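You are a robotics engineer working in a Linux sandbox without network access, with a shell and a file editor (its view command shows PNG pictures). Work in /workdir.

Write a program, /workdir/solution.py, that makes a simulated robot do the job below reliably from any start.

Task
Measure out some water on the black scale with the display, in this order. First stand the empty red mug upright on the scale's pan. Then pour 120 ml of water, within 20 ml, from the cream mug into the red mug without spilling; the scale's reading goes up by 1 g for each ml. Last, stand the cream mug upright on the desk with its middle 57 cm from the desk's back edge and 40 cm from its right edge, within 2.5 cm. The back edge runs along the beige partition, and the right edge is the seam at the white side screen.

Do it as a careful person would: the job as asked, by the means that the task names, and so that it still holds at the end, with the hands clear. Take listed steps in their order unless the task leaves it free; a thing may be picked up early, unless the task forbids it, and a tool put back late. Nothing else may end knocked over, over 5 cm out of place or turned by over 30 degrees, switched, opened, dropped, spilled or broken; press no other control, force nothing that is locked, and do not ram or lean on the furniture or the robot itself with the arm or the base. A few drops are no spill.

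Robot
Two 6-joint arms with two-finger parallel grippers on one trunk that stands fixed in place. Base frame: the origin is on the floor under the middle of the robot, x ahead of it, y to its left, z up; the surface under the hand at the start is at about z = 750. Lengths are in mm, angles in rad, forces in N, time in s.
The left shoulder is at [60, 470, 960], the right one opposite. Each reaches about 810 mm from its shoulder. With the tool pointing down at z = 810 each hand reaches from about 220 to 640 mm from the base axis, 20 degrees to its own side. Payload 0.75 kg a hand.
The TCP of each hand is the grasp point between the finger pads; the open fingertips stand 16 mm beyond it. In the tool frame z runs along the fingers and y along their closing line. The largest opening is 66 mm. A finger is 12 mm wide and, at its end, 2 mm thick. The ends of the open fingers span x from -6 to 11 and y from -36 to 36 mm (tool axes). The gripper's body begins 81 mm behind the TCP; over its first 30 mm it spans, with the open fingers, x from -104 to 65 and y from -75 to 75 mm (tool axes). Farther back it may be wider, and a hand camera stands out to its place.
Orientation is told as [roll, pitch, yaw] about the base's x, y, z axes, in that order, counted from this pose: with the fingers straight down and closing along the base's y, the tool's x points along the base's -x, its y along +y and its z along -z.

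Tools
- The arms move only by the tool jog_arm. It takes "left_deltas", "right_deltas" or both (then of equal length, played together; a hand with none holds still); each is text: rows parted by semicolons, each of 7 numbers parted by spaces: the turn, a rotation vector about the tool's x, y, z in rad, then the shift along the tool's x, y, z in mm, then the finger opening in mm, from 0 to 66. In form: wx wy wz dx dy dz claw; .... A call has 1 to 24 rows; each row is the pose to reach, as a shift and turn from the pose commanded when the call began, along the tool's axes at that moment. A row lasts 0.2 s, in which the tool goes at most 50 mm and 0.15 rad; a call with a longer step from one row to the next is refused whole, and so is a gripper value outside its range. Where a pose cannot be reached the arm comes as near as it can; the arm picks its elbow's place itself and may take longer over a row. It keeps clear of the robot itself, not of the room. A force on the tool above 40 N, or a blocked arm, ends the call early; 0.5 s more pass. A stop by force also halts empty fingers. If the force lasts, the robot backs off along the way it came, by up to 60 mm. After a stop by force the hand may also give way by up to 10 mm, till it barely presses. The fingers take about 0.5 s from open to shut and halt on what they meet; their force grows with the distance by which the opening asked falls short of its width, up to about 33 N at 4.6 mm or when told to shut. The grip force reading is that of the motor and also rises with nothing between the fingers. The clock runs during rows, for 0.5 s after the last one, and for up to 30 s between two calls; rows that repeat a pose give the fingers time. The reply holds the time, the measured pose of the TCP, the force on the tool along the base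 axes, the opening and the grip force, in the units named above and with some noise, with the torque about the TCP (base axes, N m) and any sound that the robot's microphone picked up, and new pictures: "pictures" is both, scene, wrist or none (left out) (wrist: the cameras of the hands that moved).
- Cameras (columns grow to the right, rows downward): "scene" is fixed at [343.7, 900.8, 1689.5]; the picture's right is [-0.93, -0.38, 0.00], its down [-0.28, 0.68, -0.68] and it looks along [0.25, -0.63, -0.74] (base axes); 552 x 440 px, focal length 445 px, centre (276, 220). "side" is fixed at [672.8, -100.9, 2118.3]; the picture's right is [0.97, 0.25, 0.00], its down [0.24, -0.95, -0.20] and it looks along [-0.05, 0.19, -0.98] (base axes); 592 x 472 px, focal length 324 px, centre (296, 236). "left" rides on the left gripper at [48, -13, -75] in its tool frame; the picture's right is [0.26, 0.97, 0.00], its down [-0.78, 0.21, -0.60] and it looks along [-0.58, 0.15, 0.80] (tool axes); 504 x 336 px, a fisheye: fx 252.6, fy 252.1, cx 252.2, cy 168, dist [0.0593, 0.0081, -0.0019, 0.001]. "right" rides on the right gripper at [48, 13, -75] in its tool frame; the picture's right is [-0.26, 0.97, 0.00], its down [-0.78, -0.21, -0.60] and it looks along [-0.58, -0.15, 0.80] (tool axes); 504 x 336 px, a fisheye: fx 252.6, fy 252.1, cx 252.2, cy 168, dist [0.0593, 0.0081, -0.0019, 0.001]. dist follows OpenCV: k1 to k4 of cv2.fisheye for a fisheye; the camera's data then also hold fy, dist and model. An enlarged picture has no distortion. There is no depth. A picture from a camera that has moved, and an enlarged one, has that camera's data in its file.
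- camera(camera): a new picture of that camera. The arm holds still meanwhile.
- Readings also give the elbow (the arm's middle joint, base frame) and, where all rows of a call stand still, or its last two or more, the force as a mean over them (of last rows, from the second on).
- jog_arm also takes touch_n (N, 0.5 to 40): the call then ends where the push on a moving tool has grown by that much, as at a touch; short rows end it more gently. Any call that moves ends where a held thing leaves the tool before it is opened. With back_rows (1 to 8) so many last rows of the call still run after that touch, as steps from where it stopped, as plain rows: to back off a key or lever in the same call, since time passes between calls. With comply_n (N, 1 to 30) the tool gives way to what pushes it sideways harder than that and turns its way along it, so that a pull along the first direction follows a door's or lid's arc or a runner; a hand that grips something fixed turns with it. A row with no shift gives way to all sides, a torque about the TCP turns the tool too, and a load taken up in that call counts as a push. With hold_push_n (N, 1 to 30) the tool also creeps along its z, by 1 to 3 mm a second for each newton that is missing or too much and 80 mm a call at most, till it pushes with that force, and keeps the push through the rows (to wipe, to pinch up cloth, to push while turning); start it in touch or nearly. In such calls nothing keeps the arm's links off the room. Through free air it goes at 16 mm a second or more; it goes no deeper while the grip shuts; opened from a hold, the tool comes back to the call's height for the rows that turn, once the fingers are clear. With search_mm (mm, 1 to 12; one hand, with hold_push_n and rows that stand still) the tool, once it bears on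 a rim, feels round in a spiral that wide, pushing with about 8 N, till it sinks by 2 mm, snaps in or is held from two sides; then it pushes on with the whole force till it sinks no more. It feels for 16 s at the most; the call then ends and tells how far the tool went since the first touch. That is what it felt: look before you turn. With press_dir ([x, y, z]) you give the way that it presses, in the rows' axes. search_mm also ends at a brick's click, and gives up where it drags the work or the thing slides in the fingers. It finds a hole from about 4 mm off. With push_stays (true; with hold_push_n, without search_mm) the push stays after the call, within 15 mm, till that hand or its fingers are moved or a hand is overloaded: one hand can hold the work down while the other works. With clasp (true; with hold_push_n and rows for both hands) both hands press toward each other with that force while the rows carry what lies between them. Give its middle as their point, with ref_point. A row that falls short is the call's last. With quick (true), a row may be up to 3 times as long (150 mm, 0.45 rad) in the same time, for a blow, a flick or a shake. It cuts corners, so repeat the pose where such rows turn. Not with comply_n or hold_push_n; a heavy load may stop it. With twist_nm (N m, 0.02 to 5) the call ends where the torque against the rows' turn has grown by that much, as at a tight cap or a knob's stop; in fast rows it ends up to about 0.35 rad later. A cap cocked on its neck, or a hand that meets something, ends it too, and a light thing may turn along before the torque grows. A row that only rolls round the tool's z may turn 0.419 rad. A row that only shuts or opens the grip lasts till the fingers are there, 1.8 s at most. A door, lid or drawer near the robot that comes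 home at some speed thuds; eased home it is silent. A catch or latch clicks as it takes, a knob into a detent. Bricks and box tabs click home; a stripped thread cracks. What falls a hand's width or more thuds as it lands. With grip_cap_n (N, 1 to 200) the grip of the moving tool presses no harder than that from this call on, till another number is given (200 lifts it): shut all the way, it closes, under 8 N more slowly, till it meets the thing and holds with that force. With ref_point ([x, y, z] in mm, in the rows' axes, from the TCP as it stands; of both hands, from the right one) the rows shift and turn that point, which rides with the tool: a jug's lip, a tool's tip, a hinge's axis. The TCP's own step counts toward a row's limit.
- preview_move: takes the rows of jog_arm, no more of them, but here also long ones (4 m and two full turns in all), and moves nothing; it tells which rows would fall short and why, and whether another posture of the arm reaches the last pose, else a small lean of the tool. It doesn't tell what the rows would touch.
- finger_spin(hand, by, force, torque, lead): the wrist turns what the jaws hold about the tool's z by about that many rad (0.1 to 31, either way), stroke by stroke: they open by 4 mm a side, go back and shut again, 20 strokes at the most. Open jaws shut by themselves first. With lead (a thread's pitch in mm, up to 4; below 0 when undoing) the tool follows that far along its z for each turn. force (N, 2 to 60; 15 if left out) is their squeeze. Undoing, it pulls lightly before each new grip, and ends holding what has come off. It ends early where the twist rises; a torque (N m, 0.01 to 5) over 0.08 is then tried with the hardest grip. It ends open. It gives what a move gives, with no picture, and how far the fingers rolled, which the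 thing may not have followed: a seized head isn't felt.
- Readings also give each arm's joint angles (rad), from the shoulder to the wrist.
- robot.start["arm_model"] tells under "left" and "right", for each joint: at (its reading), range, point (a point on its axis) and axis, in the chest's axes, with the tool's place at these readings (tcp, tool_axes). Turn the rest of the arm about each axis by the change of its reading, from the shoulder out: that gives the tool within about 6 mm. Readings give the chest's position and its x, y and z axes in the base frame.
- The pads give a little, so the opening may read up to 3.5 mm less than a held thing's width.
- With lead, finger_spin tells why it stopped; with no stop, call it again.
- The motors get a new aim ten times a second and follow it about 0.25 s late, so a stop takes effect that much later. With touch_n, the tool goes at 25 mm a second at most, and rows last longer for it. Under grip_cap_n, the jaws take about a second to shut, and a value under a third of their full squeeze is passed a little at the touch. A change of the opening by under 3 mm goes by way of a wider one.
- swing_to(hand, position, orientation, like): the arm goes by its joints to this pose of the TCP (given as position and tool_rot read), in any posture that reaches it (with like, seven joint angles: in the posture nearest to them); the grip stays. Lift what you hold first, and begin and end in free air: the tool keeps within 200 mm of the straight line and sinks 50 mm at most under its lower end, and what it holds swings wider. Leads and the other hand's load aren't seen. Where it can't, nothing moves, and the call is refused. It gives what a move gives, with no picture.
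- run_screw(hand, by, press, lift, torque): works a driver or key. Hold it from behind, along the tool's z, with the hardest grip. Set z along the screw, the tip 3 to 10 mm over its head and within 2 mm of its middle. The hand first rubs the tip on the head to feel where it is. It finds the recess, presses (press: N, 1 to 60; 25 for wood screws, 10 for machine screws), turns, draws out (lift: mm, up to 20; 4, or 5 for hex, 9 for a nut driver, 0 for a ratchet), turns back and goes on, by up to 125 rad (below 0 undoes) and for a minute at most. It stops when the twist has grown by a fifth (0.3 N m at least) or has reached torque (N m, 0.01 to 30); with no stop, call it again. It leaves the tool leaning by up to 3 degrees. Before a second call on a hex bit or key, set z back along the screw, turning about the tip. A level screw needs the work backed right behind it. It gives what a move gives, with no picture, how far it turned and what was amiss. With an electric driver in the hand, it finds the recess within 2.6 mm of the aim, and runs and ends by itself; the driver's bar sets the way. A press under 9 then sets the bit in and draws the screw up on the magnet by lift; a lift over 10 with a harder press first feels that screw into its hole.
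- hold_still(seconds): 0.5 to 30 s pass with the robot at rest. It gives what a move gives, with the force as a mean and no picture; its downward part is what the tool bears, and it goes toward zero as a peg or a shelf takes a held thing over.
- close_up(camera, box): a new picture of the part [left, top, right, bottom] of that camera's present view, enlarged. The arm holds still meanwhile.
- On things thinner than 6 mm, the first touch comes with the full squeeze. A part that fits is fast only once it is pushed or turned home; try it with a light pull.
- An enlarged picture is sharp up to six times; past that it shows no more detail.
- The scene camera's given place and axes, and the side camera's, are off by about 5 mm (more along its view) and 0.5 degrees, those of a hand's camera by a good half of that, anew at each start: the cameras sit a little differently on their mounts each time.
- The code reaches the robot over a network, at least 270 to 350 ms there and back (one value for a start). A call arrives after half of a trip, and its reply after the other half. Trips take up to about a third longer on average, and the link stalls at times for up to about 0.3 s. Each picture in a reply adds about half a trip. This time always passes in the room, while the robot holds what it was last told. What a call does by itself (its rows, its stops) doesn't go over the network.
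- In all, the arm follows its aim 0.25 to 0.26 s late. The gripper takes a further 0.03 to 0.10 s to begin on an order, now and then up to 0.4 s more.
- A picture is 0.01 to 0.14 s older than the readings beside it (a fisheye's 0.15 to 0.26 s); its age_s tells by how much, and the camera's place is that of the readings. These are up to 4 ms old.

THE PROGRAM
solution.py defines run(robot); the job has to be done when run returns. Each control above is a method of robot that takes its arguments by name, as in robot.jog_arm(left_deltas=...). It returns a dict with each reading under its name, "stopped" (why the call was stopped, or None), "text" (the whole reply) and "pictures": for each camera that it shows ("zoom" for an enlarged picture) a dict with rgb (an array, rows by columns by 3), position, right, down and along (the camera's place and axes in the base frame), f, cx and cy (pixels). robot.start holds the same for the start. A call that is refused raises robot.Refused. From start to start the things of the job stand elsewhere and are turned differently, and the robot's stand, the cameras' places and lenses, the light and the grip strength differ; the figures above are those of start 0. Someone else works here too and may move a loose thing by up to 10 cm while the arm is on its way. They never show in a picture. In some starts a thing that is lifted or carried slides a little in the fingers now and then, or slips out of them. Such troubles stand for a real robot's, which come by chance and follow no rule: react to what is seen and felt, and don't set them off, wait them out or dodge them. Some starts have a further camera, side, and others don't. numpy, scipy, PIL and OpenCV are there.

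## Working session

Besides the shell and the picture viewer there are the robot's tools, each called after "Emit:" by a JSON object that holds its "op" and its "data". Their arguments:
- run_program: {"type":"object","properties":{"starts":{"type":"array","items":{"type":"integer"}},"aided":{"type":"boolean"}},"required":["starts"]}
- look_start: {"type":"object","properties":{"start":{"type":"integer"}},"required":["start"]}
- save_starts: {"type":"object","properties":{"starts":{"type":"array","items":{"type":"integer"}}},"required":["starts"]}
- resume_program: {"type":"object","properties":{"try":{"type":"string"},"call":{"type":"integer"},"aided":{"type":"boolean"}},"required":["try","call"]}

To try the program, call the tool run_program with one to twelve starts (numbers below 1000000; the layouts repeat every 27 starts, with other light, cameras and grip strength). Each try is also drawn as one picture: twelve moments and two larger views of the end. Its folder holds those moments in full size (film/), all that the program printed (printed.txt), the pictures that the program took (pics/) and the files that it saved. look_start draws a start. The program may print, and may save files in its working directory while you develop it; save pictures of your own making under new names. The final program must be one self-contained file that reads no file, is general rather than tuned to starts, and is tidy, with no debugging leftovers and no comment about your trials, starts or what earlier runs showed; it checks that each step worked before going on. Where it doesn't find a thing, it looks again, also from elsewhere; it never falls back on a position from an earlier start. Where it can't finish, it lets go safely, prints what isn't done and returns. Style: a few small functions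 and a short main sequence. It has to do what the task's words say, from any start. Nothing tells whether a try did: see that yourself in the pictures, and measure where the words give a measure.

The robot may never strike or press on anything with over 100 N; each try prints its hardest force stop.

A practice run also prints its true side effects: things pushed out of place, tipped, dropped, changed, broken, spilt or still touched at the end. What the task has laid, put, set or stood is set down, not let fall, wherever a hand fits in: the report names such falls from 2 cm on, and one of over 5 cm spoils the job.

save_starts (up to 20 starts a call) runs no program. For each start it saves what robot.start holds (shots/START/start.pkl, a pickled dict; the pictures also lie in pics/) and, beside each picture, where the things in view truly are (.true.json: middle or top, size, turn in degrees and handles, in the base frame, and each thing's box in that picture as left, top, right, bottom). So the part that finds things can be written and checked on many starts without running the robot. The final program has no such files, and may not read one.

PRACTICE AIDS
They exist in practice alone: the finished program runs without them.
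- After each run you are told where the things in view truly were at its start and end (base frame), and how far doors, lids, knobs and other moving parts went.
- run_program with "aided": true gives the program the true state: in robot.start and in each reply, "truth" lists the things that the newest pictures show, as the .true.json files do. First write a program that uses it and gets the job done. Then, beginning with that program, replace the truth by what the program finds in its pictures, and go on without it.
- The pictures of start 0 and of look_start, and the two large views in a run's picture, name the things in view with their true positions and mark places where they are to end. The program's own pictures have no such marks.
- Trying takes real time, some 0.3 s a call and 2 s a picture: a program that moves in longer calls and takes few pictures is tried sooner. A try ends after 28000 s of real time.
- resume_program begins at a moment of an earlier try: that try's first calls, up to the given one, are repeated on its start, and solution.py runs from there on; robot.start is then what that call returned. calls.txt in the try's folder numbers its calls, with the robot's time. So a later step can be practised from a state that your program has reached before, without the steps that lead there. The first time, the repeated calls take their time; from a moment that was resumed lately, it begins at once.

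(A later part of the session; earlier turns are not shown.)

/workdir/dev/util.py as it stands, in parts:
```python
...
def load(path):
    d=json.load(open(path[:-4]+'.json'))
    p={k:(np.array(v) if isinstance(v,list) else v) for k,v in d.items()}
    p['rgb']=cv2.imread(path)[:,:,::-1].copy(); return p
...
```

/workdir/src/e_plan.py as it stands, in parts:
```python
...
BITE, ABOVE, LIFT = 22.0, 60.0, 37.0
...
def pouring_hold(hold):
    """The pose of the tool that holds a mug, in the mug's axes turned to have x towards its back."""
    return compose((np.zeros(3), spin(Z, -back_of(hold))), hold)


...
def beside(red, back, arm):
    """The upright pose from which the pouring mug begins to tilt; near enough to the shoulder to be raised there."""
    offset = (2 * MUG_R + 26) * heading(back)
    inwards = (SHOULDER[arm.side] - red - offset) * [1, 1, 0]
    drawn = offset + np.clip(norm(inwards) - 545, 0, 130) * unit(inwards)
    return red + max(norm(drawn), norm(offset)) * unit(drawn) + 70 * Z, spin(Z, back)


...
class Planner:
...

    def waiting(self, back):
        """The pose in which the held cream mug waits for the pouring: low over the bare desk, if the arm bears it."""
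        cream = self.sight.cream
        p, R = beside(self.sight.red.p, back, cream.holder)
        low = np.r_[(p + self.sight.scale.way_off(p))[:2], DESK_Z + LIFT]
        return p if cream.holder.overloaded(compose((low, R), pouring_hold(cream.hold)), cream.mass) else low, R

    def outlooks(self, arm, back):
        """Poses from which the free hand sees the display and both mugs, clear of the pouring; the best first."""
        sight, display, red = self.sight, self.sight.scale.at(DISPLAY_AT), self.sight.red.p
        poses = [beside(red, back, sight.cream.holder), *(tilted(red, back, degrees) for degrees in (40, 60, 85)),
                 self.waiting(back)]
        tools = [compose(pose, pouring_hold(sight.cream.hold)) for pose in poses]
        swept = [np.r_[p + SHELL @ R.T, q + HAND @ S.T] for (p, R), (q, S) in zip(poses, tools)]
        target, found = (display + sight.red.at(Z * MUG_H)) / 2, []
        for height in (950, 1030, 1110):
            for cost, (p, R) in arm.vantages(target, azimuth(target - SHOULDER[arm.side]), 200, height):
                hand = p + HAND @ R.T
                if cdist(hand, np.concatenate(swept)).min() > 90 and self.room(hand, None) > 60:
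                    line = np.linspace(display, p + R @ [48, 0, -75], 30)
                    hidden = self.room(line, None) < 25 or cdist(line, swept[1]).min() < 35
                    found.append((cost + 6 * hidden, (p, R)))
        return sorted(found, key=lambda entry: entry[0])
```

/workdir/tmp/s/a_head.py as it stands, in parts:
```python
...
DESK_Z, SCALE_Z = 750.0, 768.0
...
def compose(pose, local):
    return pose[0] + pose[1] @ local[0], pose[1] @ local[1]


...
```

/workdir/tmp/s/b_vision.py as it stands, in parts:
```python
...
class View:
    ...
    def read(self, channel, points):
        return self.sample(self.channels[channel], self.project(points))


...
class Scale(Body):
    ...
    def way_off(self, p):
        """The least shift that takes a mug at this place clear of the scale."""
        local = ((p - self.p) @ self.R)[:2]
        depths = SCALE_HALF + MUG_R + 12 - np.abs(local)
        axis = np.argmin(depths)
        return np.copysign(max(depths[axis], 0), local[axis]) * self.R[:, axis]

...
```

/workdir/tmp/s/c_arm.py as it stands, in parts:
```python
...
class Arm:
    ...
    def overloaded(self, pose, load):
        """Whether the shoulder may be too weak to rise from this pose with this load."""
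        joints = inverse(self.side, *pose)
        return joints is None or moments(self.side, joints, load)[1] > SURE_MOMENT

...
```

```bash
cd /workdir/dev; python sum.py 038; cut -c1-220 ../runs/038_start189/trace.txt | sed -n 1,400p | grep -n -v "^\s*$" | sed -n 40,200p
```

```text
038_start174 seam8.9 Rl0 300 Cl38 B67.0/65.9 411 t=  287] goal [3. 3.] (bbox 6, axis 14)
038_start175 seam11.9 Rl0 300 Cl15 B67.0/67.0 405 B69.6/69.6 427 t=  321] goal [5. 4.] (bbox 7, axis 15)
038_start176 seam10.8 Rl0 300 Cl15 B67.0/67.0 408 t=  267] goal [5. 0.] (bbox 9, axis 12)
038_start177 seam11.8 Rl0 300 Cl15 [117 !!! Mishap the cream mug is sliding out of the fingers 300 Cl15 [159 !!! Mishap the cream mug is sliding out of the fingers 300 Cl15 B67.0/67.0 410 t=  437] goal [-1.  2.] (bbox 7, axis 12)
038_start178 seam5.8 Rl45 300 Cr15 Cl45 B67.0/61.8 379 B68.9/68.5 421 t=  432] goal [ 9. -4.] (bbox 17, axis 9)
038_start179 seam11.8 Rl0 300 Cl30 [117 !!! Mishap the cream mug is sliding out of the fingers 300 Cl30 B67.0/67.0 410 t=  379] goal [1. 1.] (bbox 9, axis 10)
038_start180 seam11.0 Rl0 300 Cl30 B67.0/67.0 407 B69.2/69.2 427 t=  318] goal [2. 0.] (bbox 11, axis 8)
038_start181 seam8.1 Rl0 300 Cl45 B67.0/63.4 395 B67.7/66.5 414 t=  313] goal [3. 0.] (bbox 8, axis 11)
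038_start182 seam9.0 Rl0 300 Cl15 B67.0/66.7 398 B70.5/70.4 426 t=  304] goal [3. 3.] (bbox 6, axis 14)
038_start183 seam9.7 Rl0 [ 63 !!! Mishap the red mug is sliding out of the fingers Rl0 300 Cl38 B67.0/67.0 404 B69.8/69.5 425 t=  382] goal [-0. -1.] (bbox 10, axis 9)
038_start184 seam10.8 Rl0 300 Cl38 B67.0/66.7 406 B69.1/68.6 425 t=  323] goal [-4. -1.] (bbox 8, axis 13)
038_start189 seam9.0 Rl45 300 Cr38 Cl45 [175 !!! Mishap the left arm did not get there (stopped in row 17 (left hand): the held thing l 300 Cl45 [212 !!! Mishap the left arm did not get there (stopped in row 12 (left hand): the held thing l 300 Cl45 B67.0/65.4 390 B70.6/70.6 412 HIGH t=  591] goal [7. 2.] (bbox 15, axis 9)
40:[134 t=  245] look sc si ri | scale scsi [9 6 0]| red mug sisc [11  5  1] h2| cream mug scsiri [ 2  6 -1] h-23 tilt 15.7/17 hold r38 bite10 lean-21 roll2 gap 4.5 raw 11 | play r [ 0.1 -0.2  0.1  0.1  0.7  0. ]
41:[134 t=  245] route [[571, -97, 787], [440, 22, 787], [440, 22, 787]]
42:[140 t=  255] look sc si ri | scale scsi [9 6 0]| red mug sisc [11  5  1] h2| cream mug scsiri [ 1  2 -2] h-22 tilt 1.5/1 hold r38 bite10 lean-19 roll1 gap 4.5 raw 11 | play r [-0.1 -0.1 -0.2 -0.2  1.   0.2]
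43:[140 t=  255] SET cream mug [440.5  22.4 749.8] handle -100
44:[141 t=  259] settle right [403.2  28.7 846.8] [-0.5 -0.1  0.8] [ 0.  -0.1 -0. ] elbow 1.07 M 1.35
45:[150 t=  273] look sc si ri | scale scsi [9 6 0]| red mug risisc [10  6  1] h2| cream mug risisc [8 4 0] h-2 | play r [-0.1 -0.  -0.  -0.  -0.1  0.2]
46:[150 t=  273] relay True inf
47:[159 t=  295] look sc si le | scale scsi [9 6 0]| red mug sisc [11  6  1] h2| cream mug sclesi [10  4  0] h3 | play l [ 0.   0.   0.  -0.2  0.   0.1]
48:[164 t=  302] look sc si le | scale scsi [9 6 0]| red mug sisc [11  6  1] h2| cream mug sisc [10  4  0] h3 | play l [0. 0. 0. 0. 0. 0.]
49:[164 t=  302] TAKE cream left [403.8  13.1 822.8] lean 45 facing -90 grip-handle -90
50:[165 t=  305] settle left [403.8  13.1 864.8] [-0.1 -0.2  0.6] [-0.1  0.2  0.1] elbow 1.57 M 0.89
51:[168 t=  312] lifted [-0.5  0.1 32.9] M 1.2
52:[172 t=  315] look sc si le | scale scsi [9 6 0]| red mug sisc [11  6  1] h2| cream mug scsile [14  3 -1] h18 tilt 9.3/9 hold r36 bite15 lean36 roll2 gap 7.4 raw 13 | play l [ 0.1  0.3 -0.1  0.1  0.1  0.3]
53:[172 t=  315] route [[435, 3, 805], [554, 120, 805], [554, 120, 839]]
54:[175 t=  324] !!! Mishap the left arm did not get there (stopped in row 17 (left hand): the held thing left the tool; the commanded pose is now the measured one)
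55:[183 t=  341] look sc si | scale scsi [9 6 0]| red mug sisc [10  6  1] h2| cream mug sisc [10  5  1] h4
56:[186 t=  346] display left (0, np.float32(0.0))
57:[187 t=  346] display scene (300, np.float32(0.92690843))
58:[190 t=  351] display left (0, np.float32(0.0))
59:[191 t=  351] display scene (300, np.float32(0.9282003))
60:[191 t=  351] WEIGH 300
61:[197 t=  364] look sc si le | scale scsi [9 6 0]| red mug lesisc [11  6  1] h2| cream mug sclesi [10  5  1] h4 | play l [0.  0.  0.  0.1 0.1 0.1]
62:[202 t=  370] look sc si le | scale scsi [9 6 0]| red mug sisc [10  6  1] h2| cream mug sisc [10  5  1] h4 | play l [0. 0. 0. 0. 0. 0.]
63:[202 t=  370] TAKE cream left [470.6  46.9 823.1] lean 45 facing -77 grip-handle -105
64:[203 t=  374] settle left [470.6  46.9 865.1] [-1.3  0.5  1.7] [-0.  -0.2  0.1] elbow 1.54 M 0.91
65:[206 t=  381] lifted [-0.   1.3 31.3] M 1.23
66:[210 t=  384] look sc si le | scale scsi [9 6 0]| red mug sisc [11  6  1] h2| cream mug scsile [12  7  2] h11 tilt 2.9/5 hold r36 bite18 lean44 roll2 gap 9.0 raw 19 | play l [ 0.  -0.3  0.2 -0.4  0.  -0.5]
67:[210 t=  384] route [[500, 60, 787], [522, 107, 787], [522, 107, 787]]
68:[212 t=  391] !!! Mishap the left arm did not get there (stopped in row 12 (left hand): the held thing left the tool; the commanded pose is now the measured one)
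69:[220 t=  407] look sc si | scale scsi [9 7 0]| red mug sisc [10  6  1] h2| cream mug scsi [9 4 1] h-1
70:[223 t=  412] display left (0, np.float32(0.0))
71:[224 t=  412] display scene (300, np.float32(0.9245514))
72:[227 t=  417] display left (0, np.float32(0.0))
73:[228 t=  417] display scene (300, np.float32(0.9286406))
74:[228 t=  417] WEIGH 300
75:[234 t=  430] look sc si le | scale lescsi [9 6 0]| red mug siscle [11  6  2] h2| cream mug scsile [9 4 1] h-1 | play l [-0.   0.  -0.  -0.   0.   0.1]
76:[239 t=  437] look sc si le | scale scsi [9 6 0]| red mug sisc [10  6  2] h2| cream mug lesisc [9 4 1] h-1 | play l [ 0.   0.1 -0.   0.2 -0.1  0. ]
77:[239 t=  437] TAKE cream left [478.1  86.9 823.2] lean 45 facing -82 grip-handle -105
78:[240 t=  440] settle left [478.1  86.9 865.2] [-0.9  0.7  0.5] [-0.2  0.1 -0.2] elbow 1.58 M 0.88
79:[243 t=  448] lifted [ 0.7  1.2 31.1] M 1.2
80:[247 t=  450] look sc si le | scale scsi [9 6 0]| red mug sisc [10  6  2] h2| cream mug scsile [11  5  1] h9 tilt 5.7/6 hold r36 bite16 lean39 roll3 gap 8.3 raw 16 | play l [ 0.1 -0.  -0.1 -0.3  0.1  0.2]
81:[247 t=  450] route [[513, 89, 787], [532, 97, 787], [532, 97, 787]]
82:[255 t=  466] look sc si le ri | scale scsi [9 6 0]| red mug sirisc [10  6  2] h2| cream mug scsileri [11  7  1] h10 tilt 0.9/1 hold r36 bite16 lean38 roll3 gap 8.3 raw 15 | play l [-0.   0.2 -0.2  0.2 -0.1 -0.1] | play 
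83:[257 t=  475] settle left [637.6  83.9 962.7] [-0.1  1.9 -0.5] [ 0.7 -0.4 -0. ] elbow 1.15 M 1.41
84:[263 t=  479] look sc si le ri | scale risisc [9 6 0]| red mug risisc [11  6  2] h2| cream mug scsileri [11  8  0] h8 tilt 32.5/33 hold r36 bite14 lean40 roll4 gap 8.3 raw 14 | play l [ 0.3  0.1 -0.5  0.8 -0.1 -0.1] | pl
85:[263 t=  479] BURST 48.0 67.0
86:[270 t=  491] look sc si le ri | scale risisc [9 6 0]| red mug siscri [11  7  2] h2| cream mug sileri [11  9 -2] h8 tilt 44.5/45 hold r37 bite13 lean40 roll2 gap 8.0 raw 13 | play l [ 0.2 -0.  -0.2  0.1  0.4  0. ] | play
87:[270 t=  491] reached 65.4
88:[273 t=  496] display right (390, np.float32(0.94990754))
89:[276 t=  500] display right (390, np.float32(0.9495428))
90:[276 t=  500] WEIGH 390
91:[277 t=  503] settle left [661.9  81.2 958.2] [ 0.3  0.8 -1.4] [ 0.7 -0.2  0.3] elbow 1.09 M 1.4
92:[283 t=  508] look sc si le ri | scale risisc [9 6 0]| red mug siscri [11  7  2] h2| cream mug sileri [10  9 -2] h8 tilt 44.3/45 hold r35 bite13 lean39 roll4 gap 8.0 raw 11 | play l [ 0.3  0.1 -0.4  0.1  0.3 -0.1] | play
93:[283 t=  508] BURST 65.4 70.6
94:[290 t=  519] look sc si le ri | scale sirisc [9 6 0]| red mug siscri [11  7  2] h2| cream mug sileri [11 10 -4] h12 tilt 51.5/51 hold r36 bite10 lean34 roll2 gap 6.7 raw 10 | play l [ 0.3 -0.3 -0.3 -1.4 -0.3 -0.7] | pla
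95:[290 t=  519] reached 70.6
96:[293 t=  524] display right (412, np.float32(0.93677485))
97:[296 t=  528] display right (412, np.float32(0.93604755))
98:[296 t=  528] WEIGH 412
99:[300 t=  549] route [[553, 120, 885], [559, 25, 885], [559, 25, 787]]
100:[307 t=  560] look sc si le | scale scsi [9 6 0]| red mug sisc [11  6  2] h2| cream mug scsile [14  9 -2] h23 tilt 8.8/8 hold r36 bite12 lean27 roll-1 gap 5.8 raw 9 | play l [-0.   0.4 -0.   1.1 -0.1  0.2]
101:[307 t=  560] SET cream mug [558.8  25.1 749.8] handle -20
102:[309 t=  567] settle left [530.3   3.1 844.4] [-0.1  1.1 -1.2] [0.1 0.1 0. ] elbow 0.86 M 1.38
103:[318 t=  580] look sc si le | scale scsi [9 6 0]| red mug sisc [10  6  2] h2| cream mug lescsi [10  4  1] h1 | play l [-0.   0.   0.   0.3  0.2  0.1]
104:[323 t=  591] look sc si | scale scsi [9 6 0]| red mug sisc [10  6  2] h2| cream mug scsi [10  3  1] h1
105:[325 t=  591] look sc si | scale scsi [9 6 0]| red mug sisc [10  6  2] h2| cream mug scsi [10  3  1] h1
106:[325 t=  591] END poured 112 mark [567.8  21.8 749.8]
```

View /workdir/runs/038_start189/film.png

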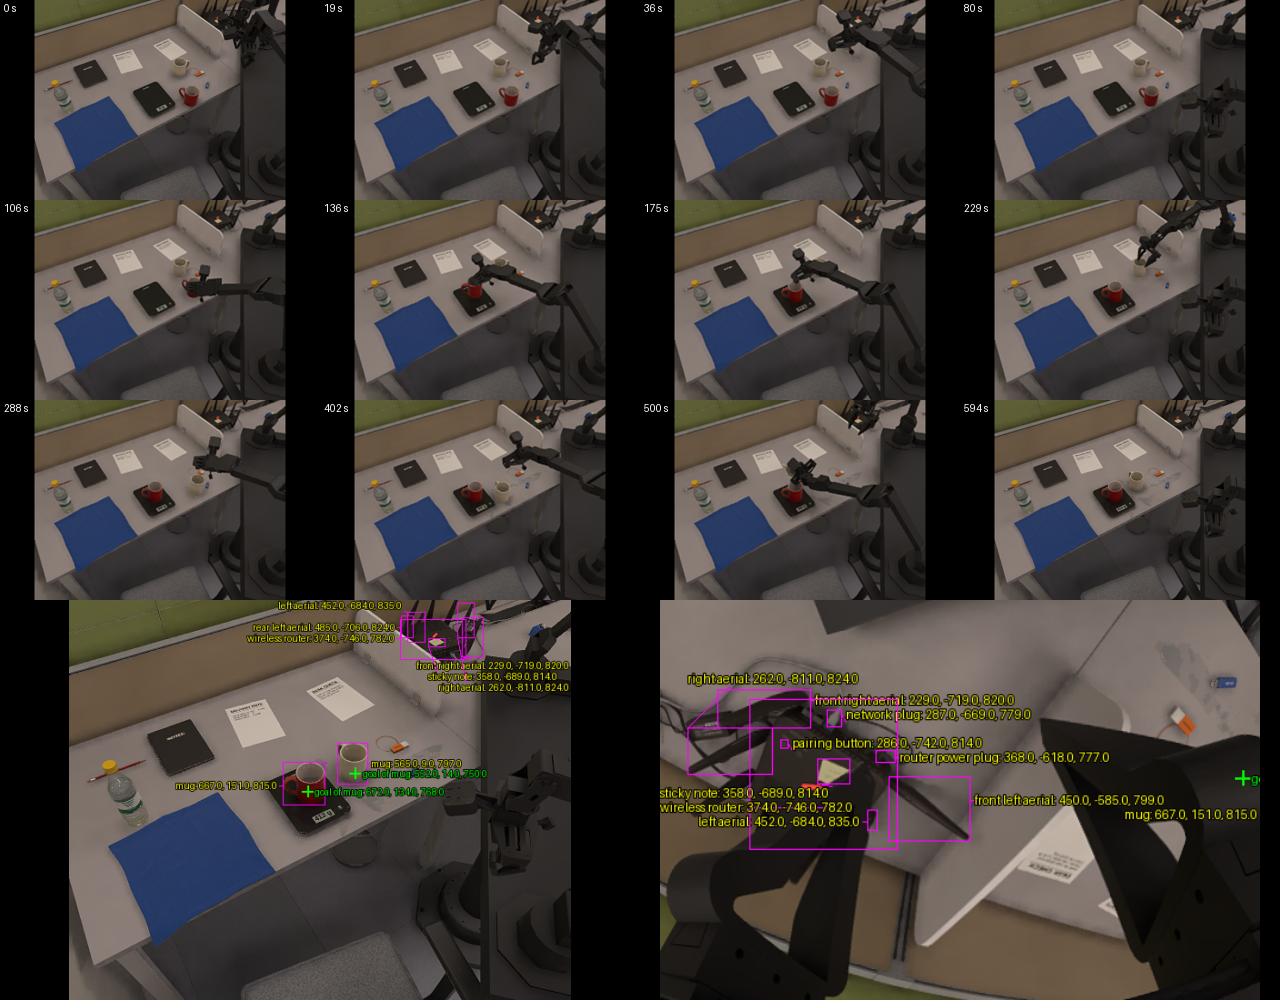

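```bash
cd /workdir/dev; cat pix.py; ls ../runs/038_start189/pics | sed -n 95,175p | tr '\n' ' '; sed -n 168,216p ../runs/038_start189/calls.txt | cut -c1-200
```

```text
"""Montage of the pictures of some calls: python pix.py RUN call..."""
import sys,pickle,os; from mont import mont
log=pickle.load(open(f'/workdir/runs/{sys.argv[1]}/log.pkl','rb'))
ims=[p['rgb'][:,:,::-1].copy() for i in sys.argv[2:] for p in log[int(i)][2].get('pictures',{}).values()]
W=int(os.environ.get('W',400)); mont(ims,'/workdir/tmp/m.png',int(os.environ.get('COLS',4)),W,int(W*.72),1.3)
108_zoom.json 108_zoom.png 112_zoom.json 112_zoom.png 113_zoom.json 113_zoom.png 116_zoom.json 116_zoom.png 117_zoom.json 117_zoom.png 124_zoom.json 124_zoom.png 125_zoom.json 125_zoom.png 127_left.json 127_left.png 131_zoom.json 131_zoom.png 132_zoom.json 132_zoom.png 134_right.json 134_right.png 136_zoom.json 136_zoom.png 137_zoom.json 137_zoom.png 141_zoom.json 141_zoom.png 142_zoom.json 142_zoom.png 144_right.json 144_right.png 146_zoom.json 146_zoom.png 147_zoom.json 147_zoom.png 150_right.json 150_right.png 157_zoom.json 157_zoom.png 158_zoom.json 158_zoom.png 160_right.json 160_right.png 163_zoom.json 163_zoom.png 164_zoom.json 164_zoom.png 166_right.json 166_right.png 175_zoom.json 175_zoom.png 176_zoom.json 176_zoom.png 178_right.json 178_right.png 185_zoom.json 185_zoom.png 186_zoom.json 186_zoom.png 188_left.json 188_left.png 190_zoom.json 190_zoom.png 191_zoom.json 191_zoom.png 193_left.json 193_left.png 199_zoom.json 199_zoom.png 200_zoom.json 200_zoom.png 202_left.json 202_left.png 214_zoom.json 214_zoom.png 215_zoom.json 215_zoom.png 218_zoom.json 218_zoom.png 219_zoom.json 168 312.5 s jog_arm
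169 312.9 s close_up
170 313.5 s close_up
171 315.1 s hold_still
172 315.5 s camera
173 319.1 s jog_arm
174 323.3 s jog_arm
175 324.4 s swing_to
176 326.2 s jog_arm
177 328.1 s jog_arm
178 330.9 s jog_arm
179 333.7 s jog_arm
180 336.1 s jog_arm
181 341.3 s jog_arm
182 341.8 s close_up
183 342.4 s close_up
184 345.1 s hold_still
185 346.4 s hold_still
186 346.9 s close_up
187 347.6 s close_up
188 349.7 s hold_still
189 351.1 s hold_still
190 351.5 s close_up
191 352.2 s close_up
192 358.1 s jog_arm
193 361.3 s jog_arm
194 361.7 s close_up
195 362.3 s close_up
196 363.9 s hold_still
197 364.3 s camera
198 367.9 s jog_arm
199 368.4 s close_up
200 369.0 s close_up
201 370.5 s hold_still
202 371.0 s camera
203 374.2 s jog_arm
204 377.0 s jog_arm
205 378.9 s jog_arm
206 381.4 s jog_arm
207 381.9 s close_up
208 382.4 s close_up
209 384.0 s hold_still
210 384.3 s camera
211 389.7 s jog_arm
212 390.7 s swing_to
213 392.5 s jog_arm
214 394.8 s jog_arm
215 397.6 s jog_arm
216 399.9 s jog_arm
```

```bash
cd /workdir/dev; W=560 COLS=3 python pix.py 038_start189 168 169 181 182 206 207 218 219 2>&1 | tail -2; python - <<'E'
import pickle
log=pickle.load(open('/workdir/runs/038_start189/log.pkl','rb'))
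for i in list(range(165,184))+list(range(204,221)):
    n,a,r=log[i][:3]
    print(i,n,r.get('t'),r.get('left_position'),r.get('left_opening'),r.get('left_grip_force'),r.get('stopped'),[ (t['name'],t.get('middle')) for t in r.get('truth',[]) if t.get('name')=='mug'])
E
```

```text
165 jog_arm 305.2 [394.4, 7.5, 870.3] 35.8 0.1 None [('mug', None), ('mug', None)]
166 jog_arm 308.1 [396.8, 6.1, 833.9] 35.8 0.0 None [('mug', None), ('mug', None)]
167 jog_arm 310.0 [398.4, 6.8, 834.2] 10.9 32.4 None [('mug', None), ('mug', None)]
168 jog_arm 312.5 [394.2, 8.1, 860.1] 7.4 32.8 None [('mug', None), ('mug', None)]
169 close_up None None None None None [('mug', None), ('mug', None)]
170 close_up None None None None None [('mug', None), ('mug', None)]
171 hold_still 315.1 [394.4, 8.4, 860.2] 7.4 32.9 None [('mug', None), ('mug', None)]
172 camera None None None None None [('mug', None), ('mug', None)]
173 jog_arm 319.1 [394.9, 9.2, 889.1] 7.4 33.3 None [('mug', None), ('mug', None)]
174 jog_arm 323.3 [528.0, 78.8, 898.3] 0.0 25.7 stopped in row 17 (left hand): the held thing left the tool; the commanded pose is now the measured one [('mug', None), ('mug', None)]
175 swing_to 324.4 [527.0, 79.0, 897.8] 0.0 25.5 None [('mug', None), ('mug', None)]
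176 jog_arm 326.2 [527.5, 79.1, 899.1] 0.0 25.8 None [('mug', None), ('mug', None)]
177 jog_arm 328.1 [527.7, 78.3, 899.8] 35.8 0.1 None [('mug', None), ('mug', None)]
178 jog_arm 330.9 [525.9, 77.2, 959.0] 35.8 0.1 None [('mug', None), ('mug', None)]
179 jog_arm 333.7 [526.2, 76.8, 959.2] 65.9 0.0 None [('mug', None), ('mug', None)]
180 jog_arm 336.1 [525.6, 75.6, 1027.7] 65.9 0.1 None [('mug', None), ('mug', None)]
181 jog_arm 341.3 [246.4, 465.5, 1098.6] 65.9 0.1 None [('mug', None), ('mug', None)]
182 close_up None None None None None [('mug', None), ('mug', None)]
183 close_up None None None None None [('mug', None), ('mug', None)]
204 jog_arm 377.0 [464.1, 41.2, 833.8] 35.8 0.1 None [('mug', None), ('mug', None)]
205 jog_arm 378.9 [464.8, 41.4, 834.2] 11.8 32.9 None [('mug', None), ('mug', None)]
206 jog_arm 381.4 [461.9, 42.3, 858.8] 9.0 33.3 None [('mug', None), ('mug', None)]
207 close_up None None None None None [('mug', None), ('mug', None)]
208 close_up None None None None None [('mug', None), ('mug', None)]
209 hold_still 384.0 [462.0, 42.3, 859.1] 9.0 33.0 None [('mug', None), ('mug', None)]
210 camera None None None None None [('mug', None), ('mug', None)]
211 jog_arm 389.7 [491.7, 71.2, 873.8] 0.0 25.8 stopped in row 12 (left hand): the held thing left the tool; the commanded pose is now the measured one [('mug', None), ('mug', None)]
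212 swing_to 390.7 [491.8, 70.7, 874.3] 0.0 25.3 stopped (left hand): the held thing left the tool; the commanded pose is now the measured one [('mug', None), ('mug', None)]
213 jog_arm 392.5 [491.7, 70.8, 874.1] 0.0 25.9 None [('mug', None), ('mug', None)]
214 jog_arm 394.8 [491.8, 70.2, 874.6] 35.8 0.1 None [('mug', None), ('mug', None)]
215 jog_arm 397.6 [490.0, 70.9, 921.1] 35.8 0.0 None [('mug', None), ('mug', None)]
216 jog_arm 399.9 [490.4, 70.9, 921.3] 65.9 0.0 None [('mug', None), ('mug', None)]
217 jog_arm 402.4 [489.4, 70.7, 1010.4] 65.9 0.0 None [('mug', None), ('mug', None)]
218 jog_arm 407.3 [246.4, 465.6, 1099.4] 65.9 0.1 None [('mug', None), ('mug', None)]
219 close_up None None None None None [('mug', None), ('mug', None)]
220 close_up None None None None None [('mug', None), ('mug', None)]
```

View /workdir/tmp/m.png

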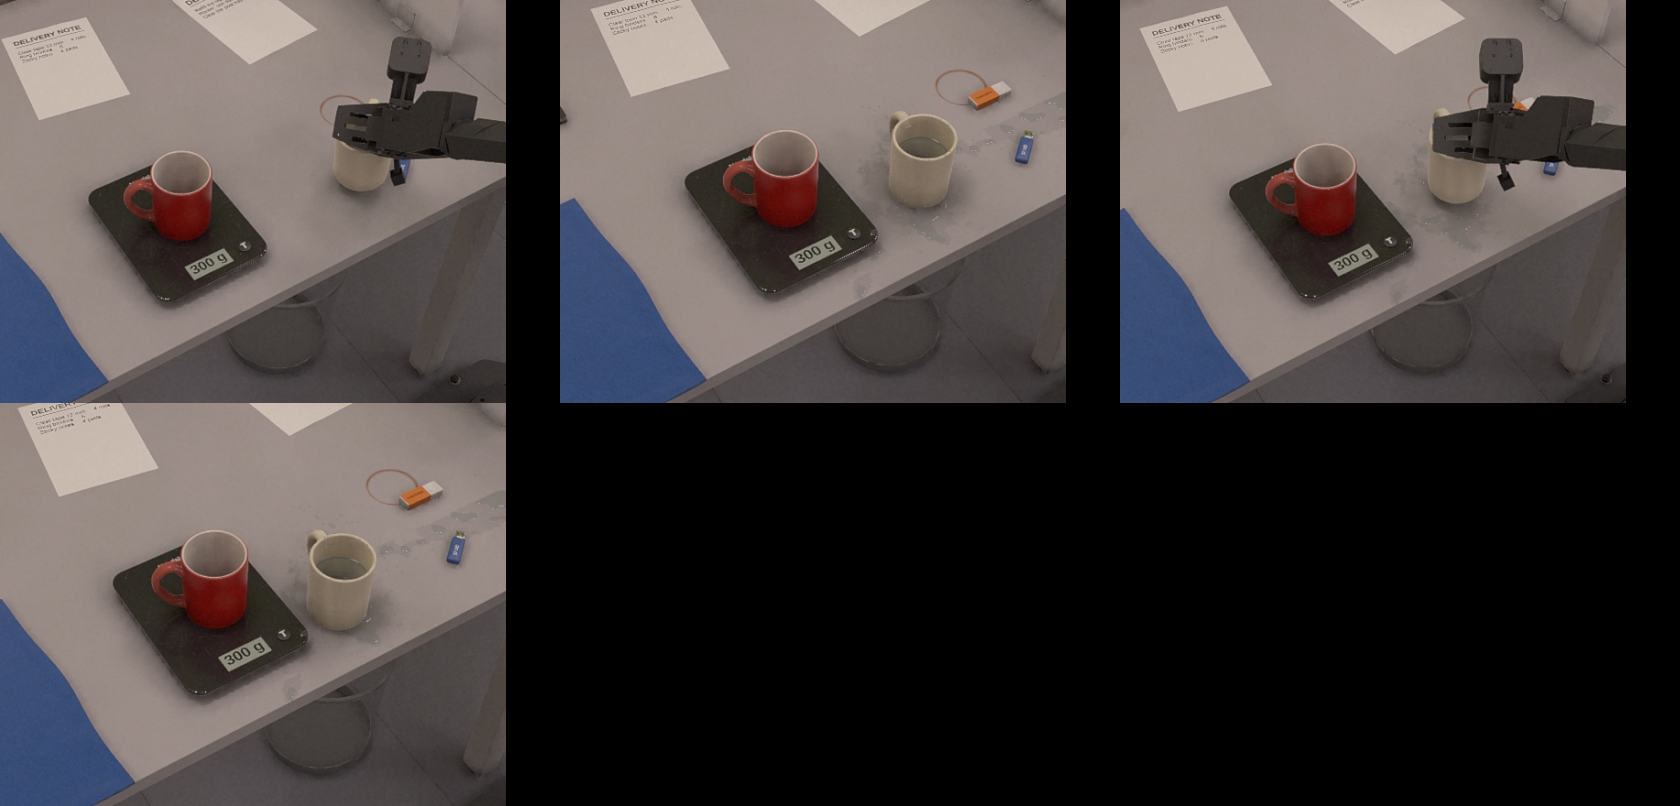

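```bash
cd /workdir/dev; grep -l "left the tool" ../runs/*/printed.txt; for r in 033_start90 036_start148; do echo == $r; grep -B6 -A4 "left the tool" ../runs/$r/trace.txt | cut -c1-260; done; sed -n '/class Scale/,/class Mug/p' ../src/b_vision.py
```

```text
../runs/021_start5/printed.txt
../runs/028_start12/printed.txt
../runs/028_start7/printed.txt
../runs/032_start90/printed.txt
../runs/032_start95/printed.txt
../runs/033_start110/printed.txt
../runs/033_start90/printed.txt
../runs/036_start148/printed.txt
../runs/038_start189/printed.txt
== 033_start90
[ 43 t=   92] look sc le | scale lesc [10 -4  0]| red mug  [ 8 -2  1] h-3| cream mug sc [ 8 -5  1] h-0 | play l [ 0.   0.1  0.   0.1 -0.1  0. ]
[ 43 t=   92] TAKE red left [424.8  20.7 823. ] lean 45 facing -20 grip-handle -105
[ 44 t=   96] settle left [424.8  20.7 865. ] [-0.3 -0.9  0.3] [-0.  -0.1  0. ] elbow 1.59 M 0.89
[ 47 t=  103] lifted [ 0.1  0.9 34.4] M 1.07
[ 50 t=  105] look sc le | scale lesc [10 -4  0]| red mug scle [8 0 1] h-13 tilt 3.8/4 hold r32 bite15 lean-40 roll9 gap 9.4 raw 13| cream mug sc [ 7 -5  1] h-0 | play l [-0.2  0.2 -0.  -0.1 -0.2  0.2]
[ 50 t=  105] route [[414, -9, 805], [591, 75, 805], [591, 75, 805]]
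[ 53 t=  113] !!! Mishap the left arm did not get there (stopped in row 13 (left hand): the held thing left the tool; the commanded pose is now the measured one)
[ 60 t=  128] look sc | scale sc [10 -4  0]| red mug  [111  84  34] h13 tilt 0.0/89 hold r32 bite15 lean-40 roll9 gap | cream mug sc [ 7 -4  1] h-0
[ 64 t=  136] look sc le | scale scle [10 -4  0]| red mug  [111  84  34] h13 tilt 0.0/89 hold r32 bite15 lean-40 roll9 gap | cream mug lesc [ 7 -4  1] h-0 | play l [ 0.  -0.   0.  -0.1  0.1 -0.1]
[ 68 t=  142] look sc le | scale scle [11 -4  0]| red mug  [111  84  34] h13 tilt 0.0/89 hold r32 bite15 lean-40 roll9 gap | cream mug lesc [ 7 -4  1] h-0 | play l [-0.  -0.  -0.   0.  -0.   0.1]
[ 72 t=  150] look sc le | scale lesc [10 -4  0]| red mug  [111  84  34] h13 tilt 0.0/89 hold r32 bite15 lean-40 roll9 gap | cream mug lesc [ 6 -3  1] h-5 | play l [ 0.   0.   0.  -0.1  0.  -0.2]
== 036_start148
[ 44 t=   92] look sc le | scale sc [5 9 0]| red mug lesc [5 8 1] h3| cream mug sc [4 8 1] h-0 | play l [-0.   0.1  0.1 -0.3  0.1 -0. ]
[ 44 t=   92] TAKE red left [329.9 144.9 823.1] lean 0 facing -90 grip-handle 84
[ 45 t=   95] settle left [329.9 144.9 865.1] [-0.2 -0.3 -0.8] [ 0.1 -0.  -0.2] elbow 1.74 M 0.74
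[ 48 t=  102] lifted [-0.5  0.8 34.6] M 0.87
[ 51 t=  104] look sc le | scale sc [5 9 0]| red mug scle [4 8 0] h2 tilt 1.2/1 hold r36 bite21 lean-1 roll-1 gap 4.0 raw 20| cream mug sc [4 8 1] h-0 | play l [-0.1  0.   0.1 -0.4  0.3 -0. ]
[ 51 t=  104] route [[295, 151, 805], [400, 329, 805], [400, 329, 805]]
[ 53 t=  109] !!! Mishap the left arm did not get there (stopped in row 6 (left hand): the held thing left the tool; the commanded pose is now the measured one)
[ 60 t=  125] look sc | scale sc [6 9 0]| red mug sc [4 8 0] h0| cream mug sc [4 8 1] h-0
[ 65 t=  136] look sc le | scale  [6 9 0]| red mug scle [4 8 1] h0| cream mug sc [4 8 1] h-0 | play l [-0.   0.   0.  -0.4  0.1 -0. ]
[ 69 t=  141] look sc le | scale  [6 9 0]| red mug scle [4 8 1] h0| cream mug sc [4 8 1] h-0 | play l [-0.   0.1  0.1 -0.2  0.1 -0. ]
[ 69 t=  141] TAKE red left [368.  164.3 823.1] lean 0 facing -90 grip-handle 94
class Scale(Body):
    """Its place is the middle of its top; its x runs from the display towards the pan."""
    name = 'scale'

    def __init__(self):
        super().__init__(Z * SCALE_Z, np.eye(3), LYING)

    def curves(self, eye):
        points, tangents, outwards = rectangle(SCALE_HALF, 22, 16)
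        points = points - 3.0 * Z * (np.sum((eye - self.at(points)) @ self.R * outwards, -1) > 0)[:, None]
        pane, pane_tangents, _ = rectangle(DISPLAY_HALF, 3, 8)
        return [(self.at(points), tangents @ self.R.T, self.p, LIGHT, STEP, -0.12),
                (self.at(pane + DISPLAY_AT), pane_tangents @ self.R.T, self.at(DISPLAY_AT), LIGHT, STEP, 0.15)]

    def candidates(self, view, places):
        """The few places and turns at which a dark slab with a pale green display best explains the picture."""
        light, _, red = view.channels
        green = (np.clip(-red / 0.08, 0, 1) * np.clip((light - 0.5) / 0.2, 0, 1)).astype(np.float32)
        around = 10 * heading(np.arange(6) * 60 * DEG)
        scores = np.nan_to_num(view.sample(green, view.project(places[:, None] + around))).mean(1)
        displays = places[peaks(scores, places, 40, 12)]
        turns = turn(np.arange(72)[:, None] * 5 * DEG * Z)
        rim, _, outwards = rectangle(SCALE_HALF, 22, 5)
        pane, _, pane_outwards = rectangle(DISPLAY_HALF, 5, 3)
        pale = np.r_[rim + 8 * outwards - DISPLAY_AT, pane - 4 * pane_outwards]
        dark = np.r_[rim - 6 * outwards - DISPLAY_AT, pane + 5 * pane_outwards]
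        pale, dark = (view.read(LIGHT, displays[:, None, None] + spots @ turns.transpose(0, 2, 1))
                      for spots in (pale, dark))
        scores = np.nan_to_num(np.clip(pale - dark, -0.4, 0.4)).mean(-1)
        best = peaks(scores.max(1), displays, 3, 30)
        return [(displays[i] - turns[scores[i].argmax()] @ DISPLAY_AT, turns[scores[i].argmax()]) for i in best]

    def display(self, view):
        """The three digits that a picture shows, and how well the worst of them matches."""
        spots = grid(np.arange(13.5, -9, -0.5), np.arange(29, -12, -0.5), [0])[:, :, 0]
        face = np.nan_to_num(view.read(LIGHT, self.at(DISPLAY_AT + spots)))
        scores = np.array([[[cv2.matchTemplate(face[:, left:left + 36], glyph(digit, blur), cv2.TM_CCOEFF_NORMED)
                             for digit in range(10)] for left in (0, 22, 44)] for blur in (0.5, 1.5, 2.5)])
        scores = maximum_filter(scores, (1, 1, 1, 3, 3)).transpose(0, 3, 4, 1, 2).reshape(-1, 3, 10)
        best = scores[np.argmax(scores.max(2).sum(1))]
        return int(best.argmax(1) @ [100, 10, 1]), best.max(1).min()

    def covers(self, points):
        return np.all(np.abs((points - self.p) @ self.R)[..., :2] < SCALE_HALF, axis=-1)

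    def way_off(self, p):
        """The least shift that takes a mug at this place clear of the scale."""
        local = ((p - self.p) @ self.R)[:2]
        depths = SCALE_HALF + MUG_R + 12 - np.abs(local)
        axis = np.argmin(depths)
        return np.copysign(max(depths[axis], 0), local[axis]) * self.R[:, axis]

    def ground(self, p):
        """The height of what a mug at this place would come down on."""
        return SCALE_Z if norm(self.way_off(p)) > 8 else DESK_Z


class Desk(Body):
    """Its place is its back right corner; its x runs towards the back and its y to the left."""
    name = 'desk'

    def __init__(self):
        super().__init__(Z * DESK_Z, np.eye(3), EXACT)

    def curves(self, eye):
        back = [np.outer(np.linspace(y, y + 180, 10), Y) for y in range(100, 900, 200)]
        seam = np.outer(np.linspace(-SCREEN_LENGTH - 15, -SCREEN_LENGTH - 215, 30), X)
        return [(self.at(seam), self.R[:, 0], self.at(seam + 20 * Y), LIGHT, RIDGE, -0.02)] + [
            (self.at(part), self.R[:, 1], self.at(part - 20 * X), YELLOW, STEP, -0.06) for part in back]

    @staticmethod
    def colours(view, points):
        """How beige, and how plainly pale, a picture is at these points."""
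        beige = np.clip(np.minimum(view.read(RED, points) / 0.06, view.read(YELLOW, points) / 0.1), 0, 1)
        return np.nan_to_num(beige), (beige < 0.4) & (view.read(LIGHT, points) > 0.45)

    def find_back(self, views, scale):
        """Puts the back edge where grey turns to beige along a line; gives how clearly it does."""
        turns = turn((azimuth(scale.R[:, 0]) + np.arange(-40, 41) * DEG)[:, None] * Z)
        spots = grid(np.arange(150, 900, 4), np.arange(-450, 451, 30), [DESK_Z - SCALE_Z])[:, :, 0]
        points = scale.p + np.einsum('aij,bcj->abci', turns, spots)
        scores = 0
        for view in views:
            beige, pale = self.colours(view, points)
            scores = scores + (beige[:, 6:] * beige[:, 4:-2] * pale[:, :-6] * pale[:, 1:-5]).sum(-1)
        angle, step = np.unravel_index(np.argmax(gaussian_filter1d(scores, 1)), scores.shape)
        self.place(points[angle, step + 3, 15], turns[angle], EXACT)
        return scores.max()

    def find_screen(self, views):
        """Slides the corner along the back edge to where the screen cuts off the partition; gives how clearly."""
        offsets = np.arange(-1200, -100, 5)
        points = self.at(grid([0], offsets, np.arange(30, 131, 10))[0])
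        scores = 0
        for view in views:
            beige, pale = (uniform_filter1d(part * 1.0, 8, axis=0) for part in self.colours(view, points))
            from_left, from_right = ((np.roll(beige, -k, 0) * np.roll(pale, k, 0)).mean(1) for k in (4, -4))
            scores = scores + np.where((view.mount.p - self.p) @ self.R[:, 1] > offsets, from_left, from_right)
        best = np.argmax(scores[8:-8]) + 8
        self.place(self.at(offsets[best] * Y), self.R, EXACT)
        return scores[best]

    def find_seam(self, views):
        """Slides the corner onto the thin dark line before the screen; gives how far that stands out."""
        offsets = np.arange(-90, 90, 1.0)
        points = self.at(grid(np.arange(-SCREEN_LENGTH - 215, -SCREEN_LENGTH - 15, 5), offsets, [0])[:, :, 0])
        offsets, scores = offsets[6:-6], 0
        for view in views:
            light = view.read(LIGHT, points)
            sides = np.minimum(light[:, :-12], light[:, 12:])
            dark = np.clip(np.nan_to_num(sides - light[:, 6:-6]) * (sides > 0.5) / 0.05, 0, 1)
            scores = scores + gaussian_filter1d(dark.sum(0), 2)
        best = np.argmax(scores)
        self.place(self.at(offsets[best] * Y), self.R, EXACT)
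        return scores[best] / (2 + scores[np.abs(offsets - offsets[best]) > 20].max())
```

```bash
cd /workdir/dev; for r in 021_start5 028_start12 028_start7 032_start90 032_start95 033_start110; do echo == $r; grep -h -B3 -A1 "left the tool" ../runs/$r/trace.txt | cut -c1-230; grep -h -i "side effects" ../runs/$r/*.txt | head -2; done; ls ../runs/038_start189; cat holds.py
```

```text
== 021_start5
[ 25 t=   43] look sc si ri | scale sisc [ 7 -7  0]| red sisc [ 6 -4  1] h-2| cream sisc [ 5 -7  1] h-0 | play r [0. 0. 0. 0. 0. 0.]
[ 26 t=   46] settle right [349.  -48.5 840. ] [ 0.6 -0.2  1.2] [ 0.  -0.1 -0.2] elbow 2.0
[ 32 t=   53] look sc si ri | scale sisc [ 7 -7  0]| red sisc [ 6 -4  1] h-2| cream scsi [ 5 -7  0] h1 tilt 0.9/0 hold [59.5  0.  76.8] gap 20.2 | play r [0. 0. 0. 0. 0. 0.]
[ 34 t=   58] !!! Mishap the right arm was stopped: stopped in row 9 (right hand): the held thing left the tool; the commanded pose is now the measured one
[ 34 t=   58] Traceback (most recent call last):
--
    ~~~~~~~~^^^^^^^^^^^^^^^^^^^^^^^^^^^^^^^^^^^^^^^^^^^^
  File "solution.py", line 579, in jog
    raise Mishap(f'the {self.side} arm was stopped: {reply["stopped"]}')
<run_path>.Mishap: the right arm was stopped: stopped in row 9 (right hand): the held thing left the tool; the commanded pose is now the measured one

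== 028_start12
[356 t=  666] GAP 11.2
[357 t=  669] lifted [-2.2  1.2 31.5] M 1.12
[361 t=  671] look sc si le | scale scsi [ 2  0 -1]| red mug sisc [1 1 2] h2| cream mug lesisc [ 4  0 -1] h10 tilt 11.7/13 hold r36 bite16 lean26 roll1 gap 6.2 | play l [ 0.2 -0.1 -0.2 -1.3  0.3  0.1]
[363 t=  676] !!! Mishap the left arm was stopped: stopped in row 10 (left hand): the held thing left the tool; the commanded pose is now the measured one
[364 t=  678] GAP 0.0
--
[464 t=  874] GAP 8.1
[465 t=  877] lifted [ 0.1  0.2 34. ] M 1.12
[469 t=  879] look sc si le | scale scsi [ 2  0 -1]| red mug sisc [1 1 2] h2| cream mug lesisc [ 0 -2  0] h-3 tilt 1.8/2 hold r36 bite19 lean28 roll5 gap 8.0 | play l [ 0.  -0.  -0.3 -0.5  0.6  0.4]
[471 t=  885] !!! Mishap the left arm was stopped: stopped in row 11 (left hand): the held thing left the tool; the commanded pose is now the measured one
[472 t=  886] GAP 0.0
--
[500 t=  950] BURST 48 67
[505 t=  958] look sc si le | scale scsi [ 2  0 -1]| red mug sisc [2 1 2] h2| cream mug lesisc [11 -7  5] h24 tilt 20.2/22 hold r35 bite5 lean53 roll-7 gap 3.6 | play l [ 0.3  0.9  0.5 -0.3 -0.2 -0. ]
[505 t=  958] route [[434, 124, 885], [464, 102, 885], [464, 102, 787]]
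[508 t=  966] !!! Mishap the left arm was stopped: stopped in row 9 (left hand): the held thing left the tool; the commanded pose is now the measured one
[509 t=  967] GAP 0.0
== 028_start7
[347 t=  652] GAP 10.1
[348 t=  655] lifted [ 1.4 -1.8 41.8] M 0.94
[352 t=  657] look sc si le | scale scsi [ 1  1 -1]| red mug scsi [ 1 -1  1] h2| cream mug sclesi [ 2 -1  2] h3 tilt 7.4/6 hold r40 bite6 lean39 roll-6 gap 3.5 | play l [ 0.4  1.9  0.2  0.1 -0.9 -0.4]
[354 t=  662] !!! Mishap the left arm was stopped: stopped in row 6 (left hand): the held thing left the tool; the commanded pose is now the measured one
[355 t=  663] GAP 0.0
== 032_start90
[371 t=  790] route [[398, -23, 787], [507, -56, 787], [507, -56, 787]]
[375 t=  797] look sc ri | scale risc [11 -5 -1]| red mug sc [ 9 -4  1] h-7| cream mug scri [ 8 -9  0] h14 tilt 7.4/8 hold r38 bite-15 lean33 roll-2 gap 3.4 raw -14 | play r [ 0.1  0.1 -0.1  0.2 -0.5  0. ]
[375 t=  797] SET cream mug [507.3 -55.6 749.8] handle -160
[378 t=  804] !!! Mishap the right arm did not get there (stopped in row 6 (right hand): the held thing left the tool; the commanded pose is now the measured one)
[385 t=  820] look sc | scale sc [10 -5 -1]| red mug sc [ 9 -4  1] h-7| cream mug sc [ 7 -3  1] h-6
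== 032_start95
[101 t=  207] look sc le | scale sc [4 8 0]| red mug  [4 7 0] h0| cream mug scle [ 7  4 -3] h7 tilt 11.7/13 hold r40 bite-13 lean22 roll-9 gap 3.9 raw -14 | play l [-0.   0.1  0.1  0.5 -0.1  0.1]
[101 t=  207] !!! Mishap the cream mug is sliding out of the fingers
[102 t=  210] SET cream mug [455.4 119.9 750. ] handle -105
[105 t=  216] !!! Mishap the left arm did not get there (stopped in row 6 (left hand): the held thing left the tool; the commanded pose is now the measured one)
[112 t=  232] look sc | scale sc [4 9 0]| red mug sc [4 7 0] h0| cream mug sc [2 6 1] h-4
== 033_start110
[143 t=  296] lifted [ 1.3  2.7 42. ] M 0.83
[146 t=  298] look sc ri | scale sc [ 8 -1 -1]| red mug sc [ 9 -2  1] h2| cream mug scri [ 6 -4  0] h-4 tilt 1.7/0 hold r37 bite-22 lean-2 roll1 gap 0.0 raw -22 | play r [-0.  -0.  -0.1  0.1  0.2 -0. ]
[146 t=  298] !!! Mishap the cream mug is not in the hand as it should be
[148 t=  301] !!! Mishap the right arm did not get there (stopped in row 1 (right hand): the held thing left the tool; the commanded pose is now the measured one)
[155 t=  317] look sc | scale sc [ 8 -1 -1]| red mug sc [ 9 -2  1] h2| cream mug sc [ 7 -2  1] h1
calls.txt
film
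film.png
log.pkl
pics
printed.txt
solution.py
trace.txt
import sys,glob,re
for d in sorted(sum((glob.glob(f'/workdir/runs/{a}_start*') for a in sys.argv[1:]),[])):
    out=''
    for l in open(d+'/trace.txt'):
        t=l[14:].strip(); w=t.split()
        if t.startswith('TAKE'): out+=f"\n  {w[1][0].upper()}{w[2][0]} lean {w[w.index('lean')+1]} γ{w[-1]}:"
        elif t.startswith('lifted'): out+=' '+t[7:]
        elif t.startswith('BURST'): out+=' B'
        elif t.startswith('look'):
            m=re.search(r'tilt ([\d.]+)/(\d+) hold r(\d+) bite(-?\d+) lean(-?\d+) roll(-?\d+) gap (\d[\d.]*)(?: raw (-?\d+))?',t)
            if m: out+=f" {m[4]}({m[8]})/{abs(int(m[5]))}/{m[7]}"
    print(d.split('/')[-1],out)
```

```bash
cd /workdir; python - <<'E'
import re
p='src/e_plan.py'; s=open(p).read()
old=s[s.index("    def waiting(self, back):"):s.index("    def outlooks(self")]
new='''    def waiting(self, back):
        """Where the held cream mug is while the other hand comes to watch: low, and as near as the arm bears it."""
        cream = self.sight.cream
        p, R = beside(self.sight.red.p, back, cream.holder)
        lows = np.linspace(p + self.sight.scale.way_off(p), cream.p, 6) * [1, 1, 0] + (DESK_Z + LIFT) * Z
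        tools = [compose((low, R), pouring_hold(cream.hold)) for low in lows]
        return lows[np.argmin([cream.holder.overloaded(pose, cream.mass) for pose in tools])], R

'''
open(p,'w').write(s.replace(old,new))
E
awk 'length>120' src/*.py; cd dev; grep -h -A1 "^\[.*route" ../runs/03[5-8]*/trace.txt | grep "839\]\]" | head -20; grep -l "839\]\]" ../runs/03[3-8]*/trace.txt
```

```text
[172 t=  315] route [[435, 3, 805], [554, 120, 805], [554, 120, 839]]
../runs/038_start189/trace.txt
```

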